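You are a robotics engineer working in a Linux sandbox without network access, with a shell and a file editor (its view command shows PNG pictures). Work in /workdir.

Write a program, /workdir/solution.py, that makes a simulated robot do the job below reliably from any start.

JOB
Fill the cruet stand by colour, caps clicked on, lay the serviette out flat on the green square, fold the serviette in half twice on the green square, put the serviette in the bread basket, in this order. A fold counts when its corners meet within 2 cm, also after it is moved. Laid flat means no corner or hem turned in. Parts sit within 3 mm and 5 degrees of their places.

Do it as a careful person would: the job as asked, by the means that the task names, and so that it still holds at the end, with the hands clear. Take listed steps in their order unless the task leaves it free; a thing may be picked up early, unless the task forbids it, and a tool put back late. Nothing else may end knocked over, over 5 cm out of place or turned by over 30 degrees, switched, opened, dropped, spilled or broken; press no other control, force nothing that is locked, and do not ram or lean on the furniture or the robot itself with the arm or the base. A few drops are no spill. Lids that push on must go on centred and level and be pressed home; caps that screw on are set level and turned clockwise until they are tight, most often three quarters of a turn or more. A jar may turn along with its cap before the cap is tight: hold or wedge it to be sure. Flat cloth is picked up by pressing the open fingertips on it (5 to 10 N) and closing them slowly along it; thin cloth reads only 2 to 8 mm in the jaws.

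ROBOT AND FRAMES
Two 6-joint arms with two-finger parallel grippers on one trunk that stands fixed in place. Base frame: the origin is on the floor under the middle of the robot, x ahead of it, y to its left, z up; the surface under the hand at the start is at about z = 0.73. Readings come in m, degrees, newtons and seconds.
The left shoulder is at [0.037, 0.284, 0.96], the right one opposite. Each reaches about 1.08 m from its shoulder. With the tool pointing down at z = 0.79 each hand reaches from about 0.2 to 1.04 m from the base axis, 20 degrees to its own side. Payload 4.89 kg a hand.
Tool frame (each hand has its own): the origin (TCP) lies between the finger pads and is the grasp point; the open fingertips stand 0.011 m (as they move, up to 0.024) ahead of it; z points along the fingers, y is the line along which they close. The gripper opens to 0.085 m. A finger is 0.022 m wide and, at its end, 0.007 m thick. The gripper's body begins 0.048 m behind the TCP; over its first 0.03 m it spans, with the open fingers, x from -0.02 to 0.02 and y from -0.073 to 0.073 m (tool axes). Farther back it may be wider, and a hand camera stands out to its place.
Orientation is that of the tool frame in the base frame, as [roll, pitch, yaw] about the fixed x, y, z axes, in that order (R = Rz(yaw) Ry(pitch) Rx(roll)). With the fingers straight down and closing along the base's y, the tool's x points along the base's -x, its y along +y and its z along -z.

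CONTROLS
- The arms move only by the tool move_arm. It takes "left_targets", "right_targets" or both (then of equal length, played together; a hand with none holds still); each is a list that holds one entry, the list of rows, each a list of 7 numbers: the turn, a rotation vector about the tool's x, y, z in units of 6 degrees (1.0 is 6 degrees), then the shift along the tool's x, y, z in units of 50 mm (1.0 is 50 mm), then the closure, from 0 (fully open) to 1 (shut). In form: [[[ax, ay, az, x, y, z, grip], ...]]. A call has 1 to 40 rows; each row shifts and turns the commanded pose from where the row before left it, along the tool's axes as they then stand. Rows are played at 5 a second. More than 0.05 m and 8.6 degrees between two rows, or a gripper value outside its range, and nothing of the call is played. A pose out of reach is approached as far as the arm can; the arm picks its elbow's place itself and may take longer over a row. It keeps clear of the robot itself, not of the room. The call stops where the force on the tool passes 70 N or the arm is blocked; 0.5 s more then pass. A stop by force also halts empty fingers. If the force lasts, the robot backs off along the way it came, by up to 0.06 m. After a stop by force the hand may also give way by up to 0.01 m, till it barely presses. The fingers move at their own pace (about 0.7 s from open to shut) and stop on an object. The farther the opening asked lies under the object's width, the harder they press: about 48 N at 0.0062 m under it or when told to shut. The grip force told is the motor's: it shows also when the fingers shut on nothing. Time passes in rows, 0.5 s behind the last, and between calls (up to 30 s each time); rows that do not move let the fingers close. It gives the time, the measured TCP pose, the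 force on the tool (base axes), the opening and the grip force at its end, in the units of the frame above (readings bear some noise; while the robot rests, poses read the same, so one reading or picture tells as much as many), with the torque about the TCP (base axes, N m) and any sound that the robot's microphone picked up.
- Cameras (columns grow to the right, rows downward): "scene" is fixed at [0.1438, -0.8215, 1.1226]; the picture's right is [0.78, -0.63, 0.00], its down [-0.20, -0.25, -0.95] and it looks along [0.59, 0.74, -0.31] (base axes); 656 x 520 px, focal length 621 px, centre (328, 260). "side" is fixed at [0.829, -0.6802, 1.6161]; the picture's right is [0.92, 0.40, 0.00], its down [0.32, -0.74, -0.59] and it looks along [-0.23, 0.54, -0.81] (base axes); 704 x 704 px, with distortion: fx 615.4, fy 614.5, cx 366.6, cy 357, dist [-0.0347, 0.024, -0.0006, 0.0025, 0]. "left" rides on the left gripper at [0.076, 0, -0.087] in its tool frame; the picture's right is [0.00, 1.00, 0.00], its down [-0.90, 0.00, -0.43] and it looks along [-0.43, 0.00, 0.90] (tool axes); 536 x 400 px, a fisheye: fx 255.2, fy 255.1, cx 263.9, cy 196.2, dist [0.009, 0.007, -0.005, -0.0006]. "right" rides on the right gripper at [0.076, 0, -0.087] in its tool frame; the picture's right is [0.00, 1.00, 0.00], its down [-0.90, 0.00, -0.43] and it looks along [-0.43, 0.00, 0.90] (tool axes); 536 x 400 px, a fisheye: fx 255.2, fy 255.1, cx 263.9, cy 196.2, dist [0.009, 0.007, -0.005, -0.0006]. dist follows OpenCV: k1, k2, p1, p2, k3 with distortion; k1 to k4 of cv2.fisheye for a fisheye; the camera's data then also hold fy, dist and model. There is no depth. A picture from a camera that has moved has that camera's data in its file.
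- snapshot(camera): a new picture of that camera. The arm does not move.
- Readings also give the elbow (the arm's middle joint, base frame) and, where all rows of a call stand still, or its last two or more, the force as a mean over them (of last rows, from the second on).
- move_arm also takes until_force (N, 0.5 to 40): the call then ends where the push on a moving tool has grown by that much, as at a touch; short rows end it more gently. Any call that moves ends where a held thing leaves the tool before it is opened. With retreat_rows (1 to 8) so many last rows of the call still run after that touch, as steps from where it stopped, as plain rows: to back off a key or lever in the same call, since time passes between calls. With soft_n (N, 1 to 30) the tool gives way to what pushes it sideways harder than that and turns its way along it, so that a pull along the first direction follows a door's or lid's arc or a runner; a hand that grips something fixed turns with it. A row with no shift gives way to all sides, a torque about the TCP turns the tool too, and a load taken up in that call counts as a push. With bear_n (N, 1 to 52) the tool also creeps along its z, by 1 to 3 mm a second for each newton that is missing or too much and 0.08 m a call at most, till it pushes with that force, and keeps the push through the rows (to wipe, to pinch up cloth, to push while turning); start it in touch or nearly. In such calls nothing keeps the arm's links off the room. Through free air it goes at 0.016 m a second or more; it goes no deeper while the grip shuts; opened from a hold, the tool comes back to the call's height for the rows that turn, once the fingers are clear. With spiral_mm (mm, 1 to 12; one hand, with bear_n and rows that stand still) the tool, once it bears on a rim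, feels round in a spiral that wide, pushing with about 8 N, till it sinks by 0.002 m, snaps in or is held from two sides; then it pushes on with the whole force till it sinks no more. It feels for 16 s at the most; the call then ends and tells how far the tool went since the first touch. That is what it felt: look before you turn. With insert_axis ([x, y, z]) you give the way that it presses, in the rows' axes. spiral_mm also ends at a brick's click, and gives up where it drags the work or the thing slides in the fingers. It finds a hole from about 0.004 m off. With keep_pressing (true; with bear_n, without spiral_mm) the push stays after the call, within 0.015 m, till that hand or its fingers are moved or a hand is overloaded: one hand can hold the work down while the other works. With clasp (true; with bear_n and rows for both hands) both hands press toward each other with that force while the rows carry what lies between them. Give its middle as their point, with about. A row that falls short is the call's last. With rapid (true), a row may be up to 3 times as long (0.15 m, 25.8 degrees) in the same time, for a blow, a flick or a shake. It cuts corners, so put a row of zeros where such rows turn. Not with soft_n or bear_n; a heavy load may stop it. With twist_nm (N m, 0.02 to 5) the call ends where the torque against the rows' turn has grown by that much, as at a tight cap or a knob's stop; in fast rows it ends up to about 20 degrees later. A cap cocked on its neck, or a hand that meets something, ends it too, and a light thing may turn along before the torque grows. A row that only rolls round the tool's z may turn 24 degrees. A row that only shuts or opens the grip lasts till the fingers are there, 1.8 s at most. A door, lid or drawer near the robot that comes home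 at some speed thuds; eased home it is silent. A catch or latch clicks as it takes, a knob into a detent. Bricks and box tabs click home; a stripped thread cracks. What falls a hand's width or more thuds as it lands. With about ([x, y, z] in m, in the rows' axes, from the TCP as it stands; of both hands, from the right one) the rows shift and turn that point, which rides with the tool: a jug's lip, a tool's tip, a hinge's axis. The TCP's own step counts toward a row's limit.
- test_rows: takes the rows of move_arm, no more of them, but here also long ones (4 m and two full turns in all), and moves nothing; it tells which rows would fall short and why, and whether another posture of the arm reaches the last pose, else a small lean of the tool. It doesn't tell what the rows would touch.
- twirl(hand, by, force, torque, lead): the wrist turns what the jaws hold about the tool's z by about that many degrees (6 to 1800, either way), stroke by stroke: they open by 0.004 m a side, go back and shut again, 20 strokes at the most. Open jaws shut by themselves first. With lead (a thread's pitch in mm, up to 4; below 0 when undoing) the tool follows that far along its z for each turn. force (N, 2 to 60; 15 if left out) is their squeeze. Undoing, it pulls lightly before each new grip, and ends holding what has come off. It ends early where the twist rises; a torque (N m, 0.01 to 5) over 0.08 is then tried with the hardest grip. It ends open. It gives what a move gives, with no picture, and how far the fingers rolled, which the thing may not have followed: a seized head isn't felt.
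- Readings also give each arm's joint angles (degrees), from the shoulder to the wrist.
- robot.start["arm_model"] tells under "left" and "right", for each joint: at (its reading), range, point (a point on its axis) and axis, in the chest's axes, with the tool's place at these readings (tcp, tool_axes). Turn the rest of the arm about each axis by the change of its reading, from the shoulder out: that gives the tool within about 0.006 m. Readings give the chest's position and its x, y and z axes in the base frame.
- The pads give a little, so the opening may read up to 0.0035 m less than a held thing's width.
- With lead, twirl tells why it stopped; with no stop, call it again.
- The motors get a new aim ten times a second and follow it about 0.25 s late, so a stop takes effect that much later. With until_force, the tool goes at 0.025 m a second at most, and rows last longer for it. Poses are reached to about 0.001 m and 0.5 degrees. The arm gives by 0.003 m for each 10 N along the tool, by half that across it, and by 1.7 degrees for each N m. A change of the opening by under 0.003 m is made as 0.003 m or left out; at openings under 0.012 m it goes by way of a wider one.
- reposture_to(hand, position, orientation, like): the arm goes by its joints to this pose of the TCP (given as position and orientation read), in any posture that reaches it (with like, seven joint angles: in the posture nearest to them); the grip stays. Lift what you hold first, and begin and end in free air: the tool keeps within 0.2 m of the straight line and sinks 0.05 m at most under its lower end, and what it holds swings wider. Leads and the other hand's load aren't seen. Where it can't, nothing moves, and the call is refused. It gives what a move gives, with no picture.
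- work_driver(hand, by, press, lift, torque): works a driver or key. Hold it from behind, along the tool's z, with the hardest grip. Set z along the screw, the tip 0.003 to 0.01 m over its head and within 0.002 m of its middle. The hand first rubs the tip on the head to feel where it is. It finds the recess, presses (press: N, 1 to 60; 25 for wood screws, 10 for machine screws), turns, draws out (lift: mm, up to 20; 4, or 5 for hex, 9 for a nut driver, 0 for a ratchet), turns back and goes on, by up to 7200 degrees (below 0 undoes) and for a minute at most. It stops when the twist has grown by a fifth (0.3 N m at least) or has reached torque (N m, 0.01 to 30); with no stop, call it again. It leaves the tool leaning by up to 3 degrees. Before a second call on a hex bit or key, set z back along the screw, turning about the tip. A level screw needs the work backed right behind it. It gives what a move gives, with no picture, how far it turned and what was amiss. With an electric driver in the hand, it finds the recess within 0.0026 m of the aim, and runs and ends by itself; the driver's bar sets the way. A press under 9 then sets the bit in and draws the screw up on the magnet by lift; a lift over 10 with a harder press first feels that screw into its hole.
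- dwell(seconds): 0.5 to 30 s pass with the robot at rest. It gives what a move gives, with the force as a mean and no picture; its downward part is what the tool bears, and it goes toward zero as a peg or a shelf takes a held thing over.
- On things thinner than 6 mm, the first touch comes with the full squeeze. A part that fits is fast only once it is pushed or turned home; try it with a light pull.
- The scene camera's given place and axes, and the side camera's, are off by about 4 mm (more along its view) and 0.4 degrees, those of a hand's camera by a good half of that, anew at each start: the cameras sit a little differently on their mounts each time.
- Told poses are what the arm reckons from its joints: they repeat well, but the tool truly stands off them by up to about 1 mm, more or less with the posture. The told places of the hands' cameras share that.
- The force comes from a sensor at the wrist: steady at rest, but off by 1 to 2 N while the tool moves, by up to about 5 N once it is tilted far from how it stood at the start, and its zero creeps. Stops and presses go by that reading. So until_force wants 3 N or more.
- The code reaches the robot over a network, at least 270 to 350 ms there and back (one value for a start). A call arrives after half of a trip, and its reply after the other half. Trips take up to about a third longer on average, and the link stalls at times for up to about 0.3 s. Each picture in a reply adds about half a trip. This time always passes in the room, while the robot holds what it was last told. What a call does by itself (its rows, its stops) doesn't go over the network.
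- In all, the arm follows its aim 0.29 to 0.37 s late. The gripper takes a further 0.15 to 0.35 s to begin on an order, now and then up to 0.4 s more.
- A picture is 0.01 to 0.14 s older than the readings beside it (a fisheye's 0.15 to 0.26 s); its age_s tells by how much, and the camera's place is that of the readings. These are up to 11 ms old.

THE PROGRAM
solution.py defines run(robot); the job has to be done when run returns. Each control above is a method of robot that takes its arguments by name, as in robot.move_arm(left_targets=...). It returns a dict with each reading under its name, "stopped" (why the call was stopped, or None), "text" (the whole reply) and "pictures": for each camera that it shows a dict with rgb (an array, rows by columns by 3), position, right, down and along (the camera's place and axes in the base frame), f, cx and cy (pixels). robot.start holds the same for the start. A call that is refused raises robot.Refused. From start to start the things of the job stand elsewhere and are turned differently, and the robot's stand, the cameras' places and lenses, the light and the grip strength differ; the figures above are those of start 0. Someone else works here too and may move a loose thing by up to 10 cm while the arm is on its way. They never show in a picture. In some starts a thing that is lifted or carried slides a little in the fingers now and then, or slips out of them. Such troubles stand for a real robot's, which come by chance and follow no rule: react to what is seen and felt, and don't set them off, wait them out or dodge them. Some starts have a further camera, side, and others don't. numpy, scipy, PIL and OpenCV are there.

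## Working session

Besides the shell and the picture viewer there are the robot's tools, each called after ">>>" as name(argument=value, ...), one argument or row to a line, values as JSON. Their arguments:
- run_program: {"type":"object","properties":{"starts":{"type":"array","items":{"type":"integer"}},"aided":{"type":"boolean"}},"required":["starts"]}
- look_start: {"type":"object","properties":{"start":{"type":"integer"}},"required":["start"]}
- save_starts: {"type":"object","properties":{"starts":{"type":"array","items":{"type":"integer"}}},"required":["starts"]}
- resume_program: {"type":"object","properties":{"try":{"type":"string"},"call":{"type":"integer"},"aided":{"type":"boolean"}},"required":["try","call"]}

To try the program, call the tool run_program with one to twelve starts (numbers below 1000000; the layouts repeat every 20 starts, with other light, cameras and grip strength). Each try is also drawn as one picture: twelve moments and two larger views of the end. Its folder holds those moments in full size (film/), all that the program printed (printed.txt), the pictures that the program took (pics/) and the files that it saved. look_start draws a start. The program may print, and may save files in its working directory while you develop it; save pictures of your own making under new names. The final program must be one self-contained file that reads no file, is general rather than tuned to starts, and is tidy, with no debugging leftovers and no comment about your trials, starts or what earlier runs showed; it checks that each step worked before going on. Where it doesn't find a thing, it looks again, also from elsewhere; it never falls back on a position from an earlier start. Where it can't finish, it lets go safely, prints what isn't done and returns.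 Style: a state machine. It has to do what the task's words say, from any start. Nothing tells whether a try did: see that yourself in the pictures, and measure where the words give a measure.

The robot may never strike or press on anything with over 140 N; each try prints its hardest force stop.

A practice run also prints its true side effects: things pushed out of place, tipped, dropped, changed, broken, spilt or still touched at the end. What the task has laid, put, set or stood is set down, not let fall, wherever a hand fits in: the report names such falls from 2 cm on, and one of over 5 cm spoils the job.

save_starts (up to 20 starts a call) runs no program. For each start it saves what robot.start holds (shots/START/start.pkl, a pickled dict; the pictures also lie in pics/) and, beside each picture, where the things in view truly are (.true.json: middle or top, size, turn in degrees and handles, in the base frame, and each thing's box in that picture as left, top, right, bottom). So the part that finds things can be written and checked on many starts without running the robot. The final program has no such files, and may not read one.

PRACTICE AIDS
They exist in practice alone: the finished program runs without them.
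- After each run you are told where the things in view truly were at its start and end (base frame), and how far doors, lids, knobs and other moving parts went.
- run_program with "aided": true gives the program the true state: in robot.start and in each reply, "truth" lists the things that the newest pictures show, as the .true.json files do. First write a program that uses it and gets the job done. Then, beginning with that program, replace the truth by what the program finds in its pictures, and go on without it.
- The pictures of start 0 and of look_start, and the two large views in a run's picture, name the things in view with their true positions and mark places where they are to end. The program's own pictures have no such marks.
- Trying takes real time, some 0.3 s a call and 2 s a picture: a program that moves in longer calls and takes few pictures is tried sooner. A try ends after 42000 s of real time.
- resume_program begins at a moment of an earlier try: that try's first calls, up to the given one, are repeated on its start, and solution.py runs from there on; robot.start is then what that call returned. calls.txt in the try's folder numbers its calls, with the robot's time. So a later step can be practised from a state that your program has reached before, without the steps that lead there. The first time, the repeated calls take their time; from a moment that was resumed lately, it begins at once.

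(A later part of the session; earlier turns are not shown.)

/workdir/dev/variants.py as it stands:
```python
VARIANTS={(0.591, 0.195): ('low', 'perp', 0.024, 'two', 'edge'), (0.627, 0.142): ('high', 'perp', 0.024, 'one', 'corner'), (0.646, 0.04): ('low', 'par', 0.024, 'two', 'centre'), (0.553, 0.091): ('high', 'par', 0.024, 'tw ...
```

View /tmp/a.png

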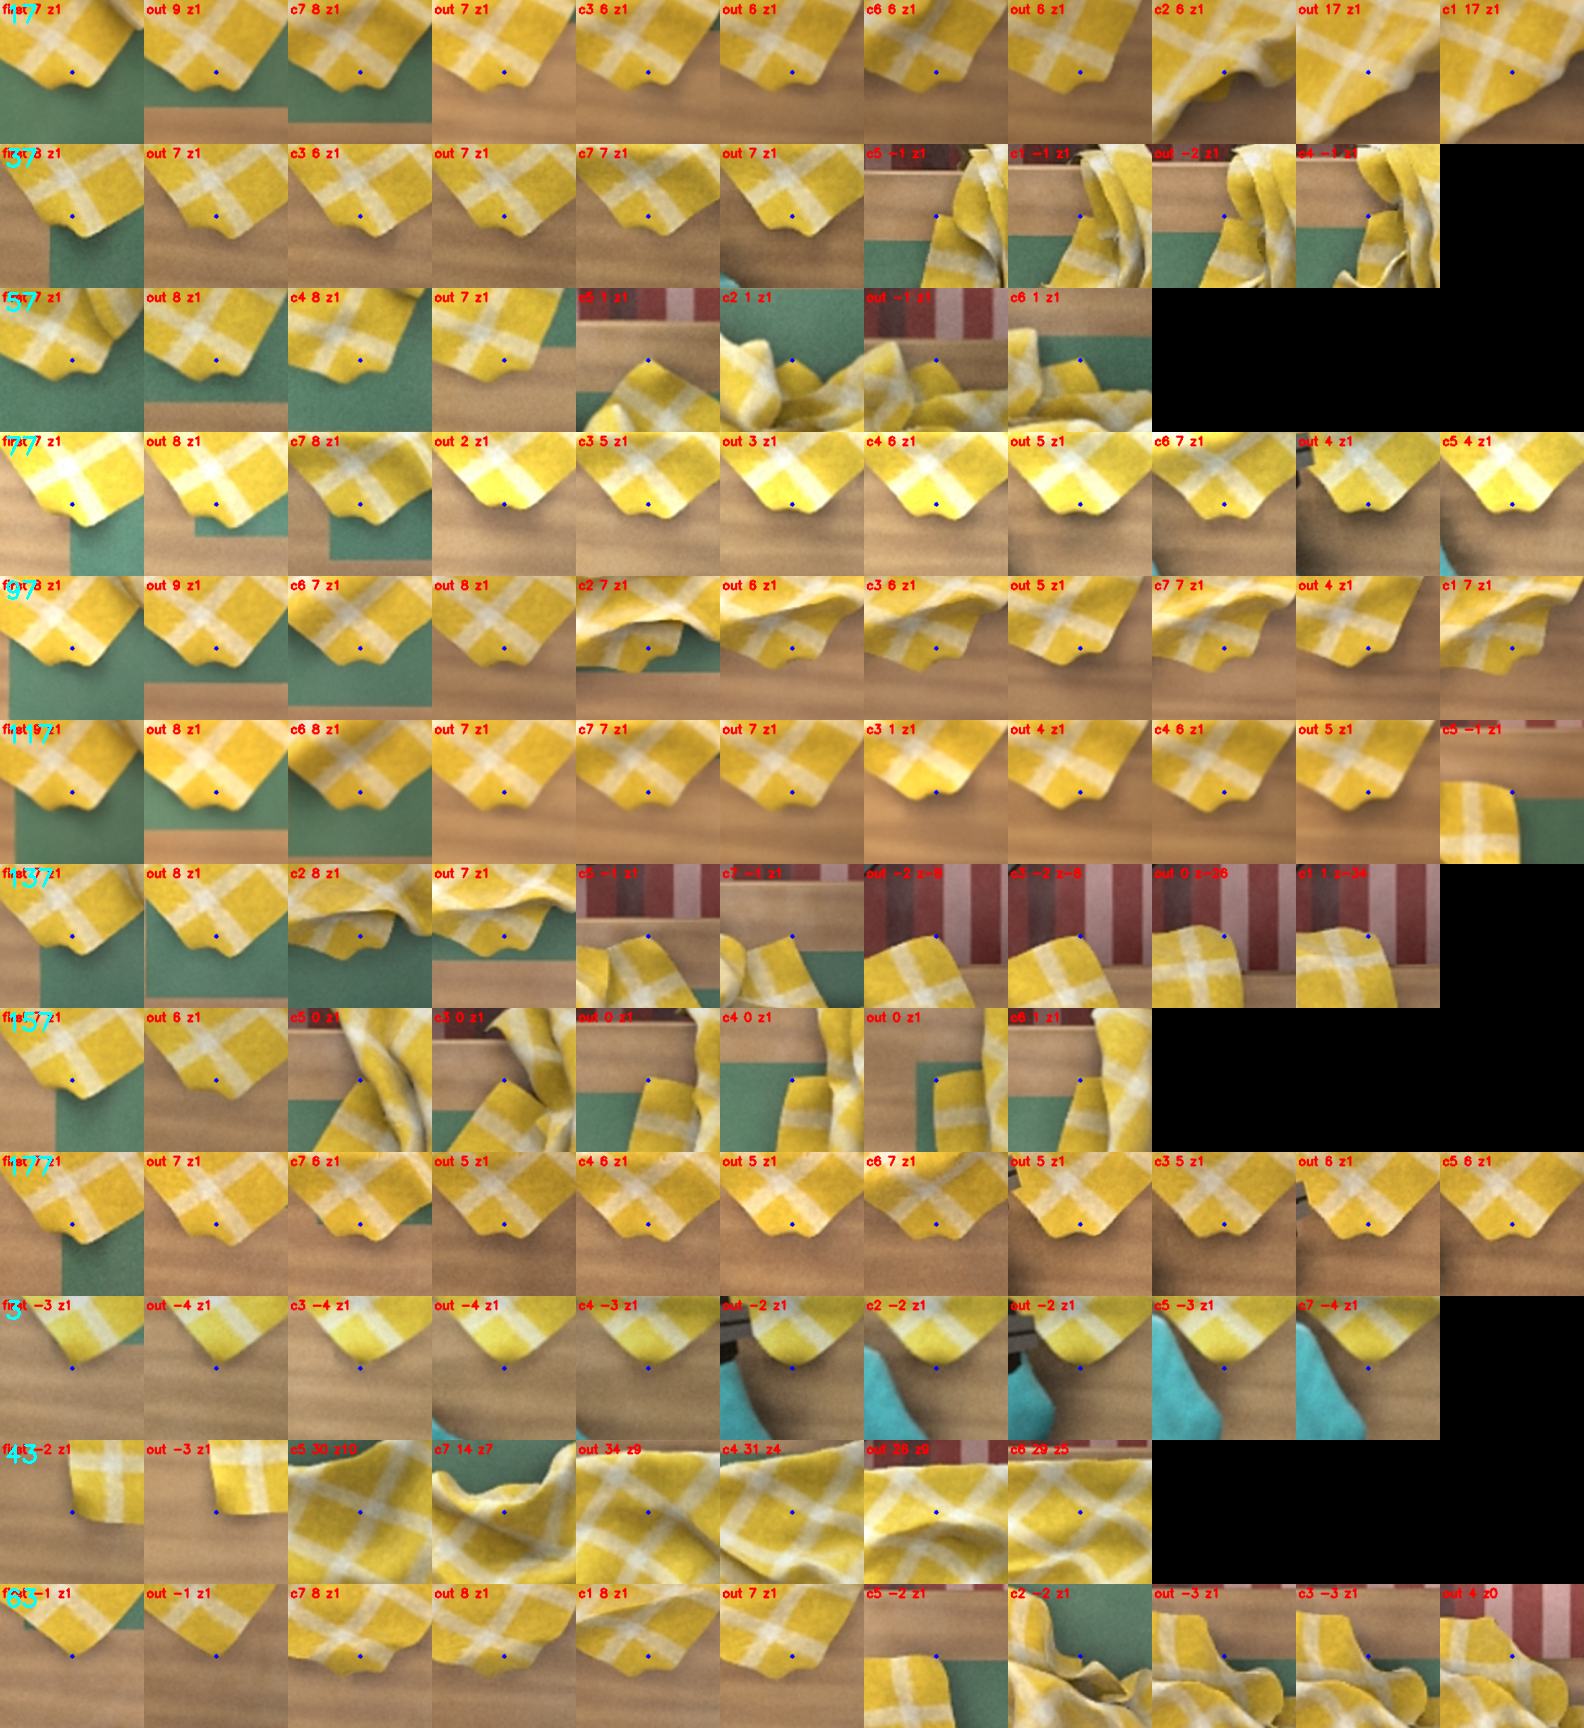

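```bash
cd /workdir/dev; wc -l *.py; cat mk.sh; cat p0_head.py p1_motion.py
```

```text
    60 base.py
    33 cam.py
     7 data.py
    16 e1.py
    78 e2.py
   150 e3.py
    24 e4.py
    18 e5.py
    13 e6.py
    22 e7.py
    21 e8.py
    40 e9.py
    21 fake.py
    30 fake2.py
    93 lab.py
    39 lab2.py
    20 lab3.py
     7 looks.py
   322 old_p7.py
    52 p0_head.py
   187 p1_motion.py
   129 p2_vision.py
   136 p3_cloth_vision.py
    47 p4_green.py
   365 p7_cloth.py
    18 replay.py
     8 show.py
    16 signed.py
    21 spy.py
    12 sumry.py
    14 t_corner.py
    14 t_fold.py
     7 v9.py
     1 variants.py
  2041 total
#!/bin/bash
cd /workdir; cat dev/p0_head.py dev/p1_motion.py dev/p2_vision.py dev/p3_cloth_vision.py dev/p4_green.py dev/p7_cloth.py dev/spy.py dev/variants.py dev/lab2.py "$@" > solution.py
import itertools
from dataclasses import dataclass, replace

import cv2
import numpy as np
from scipy import ndimage
from scipy.optimize import least_squares
from scipy.spatial.transform import Rotation

TABLE = 0.73
HANDS = ("left", "right")
UP = np.array([0.0, 0.0, 1.0])


class Stuck(Exception):
    """A step that can't be finished."""


def unit(v):
    v = np.asarray(v, float)
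    return v / max(np.linalg.norm(v), 1e-9)


def heading(degrees):
    return np.array([np.cos(np.radians(degrees)), np.sin(np.radians(degrees))])


def bearing(v):
    return float(np.degrees(np.arctan2(v[1], v[0])))


def wrap(degrees, period=360.0):
    return (degrees + period / 2) % period - period / 2


def across(v):
    """The vector turned a quarter turn anticlockwise."""
    return np.array([-v[1], v[0]])


def at(xy, z):
    return np.array([xy[0], xy[1], z], float)


def other(hand):
    return "right" if hand == "left" else "left"


def gap(a, b):
    return float(np.linalg.norm(np.asarray(a)[:2] - np.asarray(b)[:2]))


# ---------------------------------------------------------------- arms

FULL_OPEN = 0.085
SHUT_TIP = 0.024            # the shut fingertips stand this far ahead of the TCP
LINK = 0.057                # the fingers swing on links this long
ARM_REACH = 0.805           # shoulder to first wrist joint, elbow a little bent
TRAVEL = TABLE + 0.15       # fingertips at this height pass over everything on the table
OUT_OF_REACH = "out of reach"
GIVE = 0.00045              # m that the aim lies beyond the tool for each N of push


@dataclass(frozen=True)
class Pose:
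    """A hand's pose: fingers down, turned by yaw, then pointing lean degrees towards x and y."""
    p: np.ndarray
    yaw: float = 0.0
    lean: tuple = (0.0, 0.0)
    opening: float = FULL_OPEN

    @property
    def axes(self):
        tilt = Rotation.from_rotvec([self.lean[1], -self.lean[0], 0], degrees=True)
        return (tilt * Rotation.from_euler("yz", [180, self.yaw], degrees=True)).as_matrix()

    @property
    def tip(self):
        """The point midway between the fingertips, at the height of their lowest edge."""
        axes, half = self.axes, self.opening / 2
        ahead = SHUT_TIP - LINK + np.sqrt(LINK ** 2 - (half - 0.005) ** 2)
        return self.p + ahead * axes[:, 2] - (0.011 * abs(axes[2, 0]) + (half + 0.007) * abs(axes[2, 1])) * UP

    def tip_at(self, point):
        return replace(self, p=self.p + point - self.tip)

    def shifted(self, by):
        return replace(self, p=self.p + by)

    def raised(self, by):
        return self.shifted(by * UP)

    def to(self, xy, z):
        return replace(self, p=at(xy, z))

    def opened(self, opening):
        return replace(self, opening=opening)

    def spread(self, opening):
        """Another opening, with the fingertips kept at their height."""
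        return self.opened(opening).tip_at(self.tip)

    def blend(self, other, s):
        mix = lambda a, b: np.asarray(a) * (1 - s) + np.asarray(b) * s
        return Pose(mix(self.p, other.p), float(mix(self.yaw, other.yaw)),
                    tuple(mix(self.lean, other.lean)), float(mix(self.opening, other.opening)))


class Arms:
    """Keeps the commanded poses and turns waypoints into rows."""

    def __init__(self, robot):
        self.robot = robot
        self.reply = robot.start
        chest = np.array(robot.start["chest position"])
        self.base = {h: chest + robot.start["arm_model"][h]["point"][0] for h in HANDS}
        self.aim = {}
        for h in HANDS:
            holding = robot.start[h + "_grip_force"] > 5
            self.aim[h] = Pose(np.zeros(3), opening=0.0 if holding else min(self.width(h), FULL_OPEN))
            self.aim[h] = self.measured(h)

    def width(self, hand):
        return self.reply[hand + "_grip_width"]

    def force(self, hand):
        return np.array(self.reply[hand + "_ft_force"])

    def measured(self, hand):
        axes = Rotation.from_euler("xyz", self.reply[hand + "_orientation"], degrees=True).as_matrix()
        lean = unit(axes[:2, 2]) * np.degrees(np.arccos(np.clip(-axes[2, 2], -1, 1)))
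        upright = Rotation.from_rotvec([-lean[1], lean[0], 0], degrees=True).as_matrix() @ axes
        aim = self.aim[hand]
        yaw = aim.yaw + wrap(bearing(-upright[:2, 0]) - aim.yaw)
        return Pose(np.array(self.reply[hand + "_position"]), yaw, tuple(lean), aim.opening)

    def wrist(self, hand, pose):
        """The arm's bearing, its first wrist joint and that joint's distance from the shoulder."""
        z = pose.axes[:, 2]
        centre = pose.p - 0.242 * z - self.base[hand]
        side = 1 if hand == "left" else -1
        turn = bearing(centre) + side * np.degrees(np.arcsin(min(0.134 / np.hypot(*centre[:2]), 1)))
        out = at(heading(turn), 0)
        radial = out @ centre * out + centre[2] * UP - 0.1 * unit(-z[2] * out + z @ out * UP)
        return turn, self.base[hand] + radial, float(np.linalg.norm(radial))

    def reaches(self, hand, pose):
        turn, _, stretch = self.wrist(hand, pose)
        return 0.2 < stretch < ARM_REACH and abs(pose.yaw - turn) < 160

    def within_reach(self, hand, pose, way=None):
        """The pose with the least added lean (along way, else away from the base) that the arm reaches."""
        way = unit((pose.p - self.base[hand])[:2] if way is None else way)
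        for extra in range(0, 46, 2):
            leaning = replace(pose, lean=tuple(np.array(pose.lean) + extra * way)).tip_at(pose.tip)
            if self.wrist(hand, leaning)[2] < ARM_REACH:
                break
        return leaning

    def paths(self, legs, step, turn, rows=1):
        """For each hand the poses, row by row, that lead through its waypoints in step with the other's."""
        legs = {h: list(v) if isinstance(v, (list, tuple)) else [v] for h, v in legs.items()}
        paths = {h: [self.aim[h]] for h in legs}
        for i in range(max(map(len, legs.values()))):
            ends = {h: (paths[h][-1], v[min(i, len(v) - 1)]) for h, v in legs.items()}
            count = max(max(rows, np.linalg.norm(b.p - a.p) / step, np.hypot(b.yaw - a.yaw, gap(b.lean, a.lean)) / turn)
                        for a, b in ends.values())
            count = int(np.ceil(count - 1e-6))
            for h, (a, b) in ends.items():
                paths[h] += [a.blend(b, (k + 1) / count) for k in range(count)]
        return paths

    def targets(self, paths):
        return {h + "_targets": [[self.row(a, b) for a, b in zip(path, path[1:])]] for h, path in paths.items()}

    def can_go(self, **legs):
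        """Whether the arms get through these waypoints without meeting their limits or the robot."""
        if not all(self.reaches(h, pose) for h, poses in legs.items() for pose in poses):
            return False
        paths = {h: path[:41] for h, path in self.paths(legs, 0.2, 40).items()}
        return "fall short" not in self.robot.test_rows(**self.targets(paths))["text"]

    def move(self, legs, step=0.045, rows=1, **options):
        """Moves each hand in legs through its pose or list of poses; returns why it stopped, or None."""
        paths = self.paths(legs, step, 8.0, rows)
        while True:
            pieces = {h: path[:41] for h, path in paths.items()}
            self.reply = self.robot.move_arm(**self.targets(pieces), **options)
            for h, path in pieces.items():
                self.settle(h, path, options)
            rest = {h: path[41:] for h, path in paths.items()}
            if self.reply["stopped"] or not any(rest.values()):
                return self.reply["stopped"] or (OUT_OF_REACH if OUT_OF_REACH in self.reply["text"] else None)
            paths = self.paths(rest, 0.049, 8.5)

    @staticmethod
    def row(a, b):
        turn = Rotation.from_matrix(a.axes.T @ b.axes).as_rotvec(degrees=True) / 6
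        shift = a.axes.T @ (b.p - a.p) / 0.05
        return [*map(float, turn), *map(float, shift), float(np.clip(1 - b.opening / FULL_OPEN, 0, 1))]

    def settle(self, hand, path, options):
        """Works out where the commanded pose lies after a call."""
        aim = self.aim[hand] = path[-1]
        now = self.measured(hand)
        if self.reply["stopped"]:
            nearest = min(reversed(path), key=lambda pose: np.linalg.norm(pose.p - now.p))
            self.aim[hand] = now.opened(nearest.opening)
        elif f"{hand} hand {OUT_OF_REACH}" in self.reply["text"]:
            self.aim[hand] = now
        elif "bear_n" in options:
            z = aim.axes[:, 2]
            self.aim[hand] = aim.shifted(((now.p - aim.p) @ z - GIVE * (self.force(hand) @ z)) * z)
        elif np.linalg.norm(self.force(hand)) < 3:
            askew = np.hypot(now.yaw - aim.yaw, gap(now.lean, aim.lean)) > 0.5
            self.aim[hand] = now if askew else replace(aim, p=now.p)

    def heard(self):
        return str(self.reply.get("heard") or "")

    def rise(self, hands, by, step=0.03):
        return self.move({h: self.aim[h].raised(by) for h in hands}, step)

    def over(self, hand, pose):
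        """The waypoints that lead up, across above everything on the table, and down to the pose."""
        aim = self.aim[hand]
        lifted = lambda q: q.raised(max(TRAVEL - q.tip[2], 0))
        return [lifted(aim), self.within_reach(hand, lifted(pose)), pose]

    def parked(self, hand):
        side = 1 if hand == "left" else -1
        return Pose(at(self.base[hand][:2] + [0.42, 0.12 + 0.08 * side], TABLE + 0.33), -45.0 * side, opening=0.04)

    def park(self, hand):
        if np.linalg.norm(self.aim[hand].p - self.parked(hand).p) > 0.02:
            self.move({hand: self.over(hand, self.parked(hand))})
```

```bash
cd /workdir/dev; cat p2_vision.py p4_green.py
```

```text
# ---------------------------------------------------------------- pictures

CAMERA_AT = np.array([0.076, 0.0, -0.087])      # a hand's camera in its tool frame
CLEAR_ROWS = 222                                # rows below this show the hand's own fingers


class View:
    """One picture from a hand's fisheye camera; mount is a correction of the camera's told place."""

    def __init__(self, picture, mount=np.zeros(6)):
        self.picture = picture
        self.rgb = np.ascontiguousarray(picture["rgb"])
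        told = np.array([picture[k] for k in ("right", "down", "along")], float).T
        told = Rotation.from_matrix(told).as_matrix()
        self.axes = told @ Rotation.from_rotvec(mount[:3]).as_matrix()
        self.eye = np.array(picture["position"], float) + told @ mount[3:]
        self.focal = np.array([picture["f"], picture["fy"]])
        self.middle = np.array([picture["cx"], picture["cy"]])

    def bent(self, angle):
        k, square = self.picture["dist"], angle * angle
        return angle * (1 + square * (k[0] + square * (k[1] + square * (k[2] + square * k[3]))))

    def pixels(self, points):
        local = (points - self.eye) @ self.axes
        off = np.maximum(np.hypot(local[..., 0], local[..., 1]), 1e-9)
        return local[..., :2] * (self.bent(np.arctan2(off, local[..., 2])) / off)[..., None] * self.focal + self.middle

    def points(self, pixels, z):
        """Where the rays through the pixels meet the level z."""
        flat = (pixels - self.middle) / self.focal
        off = np.maximum(np.linalg.norm(flat, axis=-1), 1e-9)
        angle = off
        for _ in range(4):
            angle = angle + off - self.bent(angle)
        rays = np.concatenate([flat * (np.sin(angle) / off)[..., None], np.cos(angle)[..., None]], -1) @ self.axes.T
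        return self.eye[:2] + rays[..., :2] * ((z - self.eye[2]) / rays[..., 2])[..., None]


def tones(rgb):
    """Log green over red, log blue over green and log green."""
    level = np.log(rgb + 4.0)
    return np.stack([level[..., 1] - level[..., 0], level[..., 2] - level[..., 1], level[..., 1]], -1)


class Plan:
    """A view redrawn as a map of one level; its tones are taken relative to the table's wood."""

    def __init__(self, view, centre, half, z=TABLE + 0.001, cell=0.001):
        count = int(2 * half / cell)
        self.view, self.cell, self.origin = view, cell, np.asarray(centre[:2]) - cell * (count - 1) / 2
        self.xy = self.origin + cell * np.moveaxis(np.indices((count, count)), 0, -1)
        uv = view.pixels(np.dstack([self.xy, np.full((count, count), z)])).astype(np.float32)
        self.rgb = cv2.remap(view.rgb, uv[..., 0], uv[..., 1], cv2.INTER_CUBIC).astype(np.float32)
        self.seen = (uv[..., 1] > 2) & (uv[..., 1] < CLEAR_ROWS) & (np.linalg.norm(uv - view.middle, axis=-1) < 245)
        tone = tones(cv2.GaussianBlur(self.rgb, (0, 0), 0.0012 / cell)) - self.wood(view)
        self.green, self.blue, self.light = np.moveaxis(tone, -1, 0)

    @staticmethod
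    def wood(view):
        tone = tones(cv2.blur(view.rgb[:CLEAR_ROWS], (3, 3))[::2, ::2].astype(np.float32)).reshape(-1, 3)
        like = tone[(tone[:, 0] > -0.38) & (tone[:, 0] < -0.13) & (tone[:, 1] > -0.52) & (tone[:, 1] < -0.13)
                    & (tone[:, 2] > 4.0)]
        return np.median(like, 0) if len(like) > 200 else np.array([-0.24, -0.32, 4.9])

    def sample(self, layer, points):
        cells = (np.asarray(points) - self.origin) / self.cell
        return ndimage.map_coordinates(layer.astype(np.float32), np.moveaxis(np.atleast_2d(cells), -1, 0), order=1)

    def tidy(self, mask, close, thin):
        disc = lambda size: cv2.getStructuringElement(cv2.MORPH_ELLIPSE, (int(size / self.cell) | 1,) * 2)
        mask = cv2.morphologyEx((mask & self.seen).astype(np.uint8), cv2.MORPH_CLOSE, disc(close))
        return cv2.morphologyEx(mask, cv2.MORPH_OPEN, disc(thin)) > 0

    @staticmethod
    def best_patch(mask, weight):
        labels, count = ndimage.label(mask)
        if not count:
            return mask
        return ndimage.binary_fill_holes(labels == 1 + np.argmax(ndimage.sum(weight, labels, range(1, count + 1))))

    def outline(self, mask):
        """The edge of a patch, anticlockwise, with a point to each millimetre."""
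        edge = max(cv2.findContours(mask.astype(np.uint8), cv2.RETR_EXTERNAL, cv2.CHAIN_APPROX_NONE)[0], key=len)
        edge = ndimage.gaussian_filter1d(edge[:, 0, ::-1] * self.cell + self.origin, 1.0, axis=0, mode="wrap")
        if np.sum(edge[:, 0] * np.roll(edge[:, 1], -1) - edge[:, 1] * np.roll(edge[:, 0], -1)) < 0:
            edge = edge[::-1]
        run = np.r_[0, np.cumsum(np.linalg.norm(np.diff(edge, axis=0), axis=1))]
        return np.stack([np.interp(np.arange(0, run[-1], 0.001), run, edge[:, k]) for k in (0, 1)], -1)


class Eyes:
    """Takes pictures with the hands' cameras and learns how each truly sits on its hand."""

    def __init__(self, arms):
        self.arms = arms
        self.mount = {h: np.zeros(6) for h in HANDS}

    def take(self, hand):
        return View(self.arms.robot.snapshot(camera=hand)["pictures"][hand], self.mount[hand])

    def viewpoint(self, hand, xy, height, yaw=0.0):
        """The pose whose picture has xy amid its clear part, from as straight above as the arm reaches."""
        way = unit(xy - self.arms.base[hand][:2])
        for slant in range(0, 41, 2):
            pose = Pose(np.zeros(3), yaw, tuple(slant * way - 7 * heading(yaw)))
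            back, up = height * heading(90 - slant)
            pose = pose.shifted(at(xy - back * way, TABLE + up) - pose.axes @ CAMERA_AT)
            if self.arms.wrist(hand, pose)[2] < ARM_REACH:
                break
        return pose

    def look(self, hand, xy, height, yaw=0.0):
        arms, pose = self.arms, self.viewpoint(hand, xy, height, yaw)
        arms.park(other(hand))
        arms.move({hand: arms.over(hand, pose) + [pose]})
        return self.take(hand)

    def calibrate(self, hand, sightings, misfit, guess):
        """Fits the camera's mount and a landmark's figures to (view, pixels, label) sightings of that landmark."""
        def residuals(x):
            errors = [misfit(x[6:], View(view.picture, x[:6]), pixels, label).ravel() for view, pixels, label in sightings]
            return np.concatenate([e / (0.0003 * np.sqrt(len(e))) for e in errors] + [x[:3] / 0.005, x[3:6] / 0.003])

        fit = least_squares(residuals, np.r_[self.mount[hand], guess], x_scale=0.001, loss="soft_l1")
        self.mount[hand] = fit.x[:6]
        return fit.x[6:]


# ---------------------------------------------------------------- finding the green square

class Square:
    """A level rectangle: its middle, its turn and its sides along and across that turn."""

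    def __init__(self, centre, turn, size):
        self.centre, self.turn, self.size = np.array(centre, float), float(turn), np.array(size, float)
        self.axes = np.array([heading(turn), heading(turn + 90)])

    @classmethod
    def around(cls, points):
        centre, size, turn = cv2.minAreaRect(np.float32(points * 1000))
        size = size if abs(wrap(turn, 180)) < 45 else size[::-1]
        return cls(np.array(centre) / 1000, wrap(turn, 90), np.array(size) / 1000)

    def point(self, along, aside):
        return self.centre + np.array([along, aside]) @ self.axes

    def outside(self, points):
        """How far points lie outside the rectangle; below zero inside it."""
        return (np.abs((points - self.centre) @ self.axes.T) - self.size / 2).max(-1)


def green_patch(plan):
    like = (plan.green > 0.34) & (plan.green < 0.75) & (plan.blue > -0.08) & (plan.blue < 0.36)
    mask = plan.tidy(like, 0.006, 0.02)
    return plan.best_patch(mask, mask)


def green_edges(view, square):
    """The pixels at which the square's green gives way to wood."""
    plan = Plan(view, square.centre, 0.3, TABLE)
    steps, found = np.arange(-0.014, 0.0141, 0.0005), []
    for quarter in range(4):
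        out = heading(square.turn + 90 * quarter)
        for aside in np.linspace(-0.43, 0.43, 24) * square.size.mean():
            line = square.centre + aside * across(out) + (square.size[quarter % 2] / 2 + steps)[:, None] * out
            tone = plan.sample(plan.green, line)
            inner, outer = tone[:8].mean(), tone[-8:].mean()
            if plan.sample(plan.seen, line).min() > 0.5 and inner > 0.34 and abs(outer) < 0.07:
                red = plan.sample(plan.rgb[..., 0], line)
                share = np.clip((red - red[-8:].mean()) / (red[:8].mean() - red[-8:].mean()), -0.2, 1.2)
                rough = int(np.clip(np.sum(tone > (inner + outer) / 2), 10, len(steps) - 10))
                found.append(line[0] + out * 0.0005 * (rough - 10.5 + share[rough - 10:rough + 10].sum()))
    return view.pixels(np.c_[np.reshape(found, (-1, 2)), np.full(len(found), TABLE)])
```

```bash
cd /workdir/dev; cat p3_cloth_vision.py
```

```text
# ---------------------------------------------------------------- finding the serviette

SIDE = 0.294                # the serviette's side
CHECK = 0.039               # the pitch of its white lines
MARGINS = (0.023, 0.033)    # from a hem to the first white line, on opposite sides


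@dataclass
class Corner:
    """A corner of the cloth's outline; ahead and behind lead along its hems, anticlockwise and clockwise."""
    tip: np.ndarray
    ahead: np.ndarray
    behind: np.ndarray
    blunt: float
    margins: tuple = (0.0, 0.0)
    match: float = 0.0
    height: float = 0.0

    @property
    def inward(self):
        return unit(self.ahead + self.behind)


class Cloth:
    """The serviette as seen from above: its patch, its outline and those of its own corners that lie free."""

    def __init__(self, plan, second=None):
        self.plan = plan
        yellow = (plan.blue < -0.3) & (plan.green > 0) & (plan.green < 0.27)
        like = (plan.green - 0.2 * plan.blue > 0.085) & (plan.green < 0.34) & ((plan.blue < -0.12) | (plan.light > 0.05))
        self.mask = plan.best_patch(plan.tidy(like, 0.005, 0.005), yellow)
        self.area = self.mask.sum() * plan.cell ** 2
        self.found = (self.mask & yellow).sum() * plan.cell ** 2 > 0.002
        self.corners = []
        if not self.found:
            return
        self.points = plan.xy[self.mask]
        self.centre = self.points.mean(0)
        self.whole = plan.seen[ndimage.binary_dilation(self.mask, iterations=3)].all()
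        self.outline = plan.outline(self.mask)
        self.wedges = list(self.find_wedges())
        for corner in self.wedges:
            self.read_pattern(corner)
            if second is not None:
                corner.height = self.height_at(corner, second)
        self.corners = [c for c in self.wedges if c.match > 0.7 and c.height < 0.008 and c.blunt < 0.007]

    def find_wedges(self):
        """Places where two straight stretches of the outline meet at about a right angle."""
        edge, span = self.outline, np.arange(8, 41)
        index = np.arange(len(edge))[:, None]
        sides = []
        for sign in (1, -1):
            stretch = edge[(index + sign * span) % len(edge)]
            middle = stretch.mean(1)
            way = np.einsum("k,ikj->ij", span - span.mean(), stretch)
            way /= np.linalg.norm(way, axis=1, keepdims=True)
            normal = np.stack([-way[:, 1], way[:, 0]], -1)
            sides.append((middle, way, np.einsum("ikj,ij->ik", stretch - middle[:, None], normal).std(1)))
        (a, ahead, rough_a), (b, behind, rough_b) = sides
        sine = ahead[:, 0] * behind[:, 1] - ahead[:, 1] * behind[:, 0]
        along = ((b - a)[:, 0] * behind[:, 1] - (b - a)[:, 1] * behind[:, 0]) / np.maximum(sine, 0.1)
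        tips = a + along[:, None] * ahead
        blunt = np.linalg.norm(tips - edge, axis=1)
        cost = np.where(sine > 0.88, blunt + 3 * (rough_a + rough_b), 1.0)
        for i in np.flatnonzero((cost == ndimage.minimum_filter1d(cost, 41, mode="wrap")) & (cost < 0.016)):
            yield Corner(tips[i], ahead[i], behind[i], blunt[i])

    def read_pattern(self, corner):
        """Compares the corner's print with that of the cloth's own corners."""
        steps = np.arange(0.005, 0.048, 0.0015)
        from_ahead, from_behind = np.meshgrid(steps, steps, indexing="ij")
        grid = corner.tip + from_behind[..., None] * corner.ahead + from_ahead[..., None] * corner.behind
        white = self.plan.sample(self.plan.blue, grid)
        white = unit((white - white.mean()).ravel())
        tried = [m + d for m in MARGINS for d in (-0.003, -0.0015, 0, 0.0015, 0.003)]
        for one, two in itertools.product(tried, tried):
            lines = np.exp(-((from_ahead - one) / 0.005) ** 2) + np.exp(-((from_behind - two) / 0.005) ** 2)
            match = white @ unit((lines - lines.mean()).ravel())
            if match > corner.match:
                corner.match, corner.margins = match, (one, two)

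    def height_at(self, corner, second):
        """The corner's height over the table, from its shift between two views."""
        steps = np.arange(-0.004, 0.04, 0.0015)
        grid = corner.tip + steps[:, None, None] * corner.ahead + steps[None, :, None] * corner.behind
        eye = self.plan.view.eye
        if second.sample(second.seen, grid).min() < 0.5:
            return 0.0
        look = lambda plan, where: np.stack([plan.sample(t, where) for t in (plan.green, plan.blue)])
        here, heights = look(self.plan, grid), np.arange(-0.004, 0.035, 0.001)
        unlike = [(look(second, grid + (eye - second.view.eye)[:2] * h / (eye[2] - TABLE - h)) - here).std((1, 2)).sum()
                  for h in heights]
        return float(heights[np.argmin(unlike)])

    @property
    def open(self):
        """Whether all four corners lie free and nearly as far apart as on the flat cloth."""
        tips = np.array([c.tip for c in self.corners]).reshape(-1, 2)
        sides = np.linalg.norm(tips - np.roll(tips, 1, 0), axis=1)
        return len(tips) == 4 and sides.min() > 0.88 * SIDE and self.area > 0.9 * SIDE ** 2

    @property
    def flat(self):
        """Whether it lies as a full square with no corner or hem turned in."""
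        if not self.open:
            return False
        tips, ideal = self.squared()
        square = Square(ideal.mean(0), bearing(ideal[1] - ideal[0]), (SIDE, SIDE))
        return (self.area > 0.98 * SIDE ** 2 and np.linalg.norm(tips - ideal, axis=1).max() < 0.008
                and square.outside(self.outline).min() > -0.008)

    def squared(self):
        """The four corners, and those of the true square that lies closest to them."""
        tips = np.array([c.tip for c in self.corners])
        middle = tips.mean(0)
        turn = bearing(sum(heading(bearing(tip - middle) - 90 * k) for k, tip in enumerate(tips)))
        return tips, np.array([middle + SIDE / np.sqrt(2) * heading(turn + 90 * k) for k in range(4)])

    def box(self):
        """The rectangle whose sides run along the outline."""
        shape = lambda x: Square(x[:2], np.degrees(x[2]), x[3:])
        around = Square.around(self.outline)
        guess = [*around.centre, np.radians(around.turn), *(around.size - 0.004)]
        return shape(least_squares(lambda x: shape(x).outside(self.outline), guess, loss="soft_l1", f_scale=0.002).x)

    def hems(self):
        """Pairs of free corners that belong to the same hem, in anticlockwise order."""
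        for a, b in itertools.permutations(self.corners, 2):
            way = unit(b.tip - a.tip)
            aligned = min(a.ahead @ way, -b.behind @ way) > 0.78
            same_print = abs(a.margins[0] - b.margins[1]) < 0.0065 and abs(a.margins[1] - b.margins[0]) > 0.0025
            if aligned and same_print and 0.10 < gap(a.tip, b.tip) < SIDE + 0.015:
                yield a, b
```

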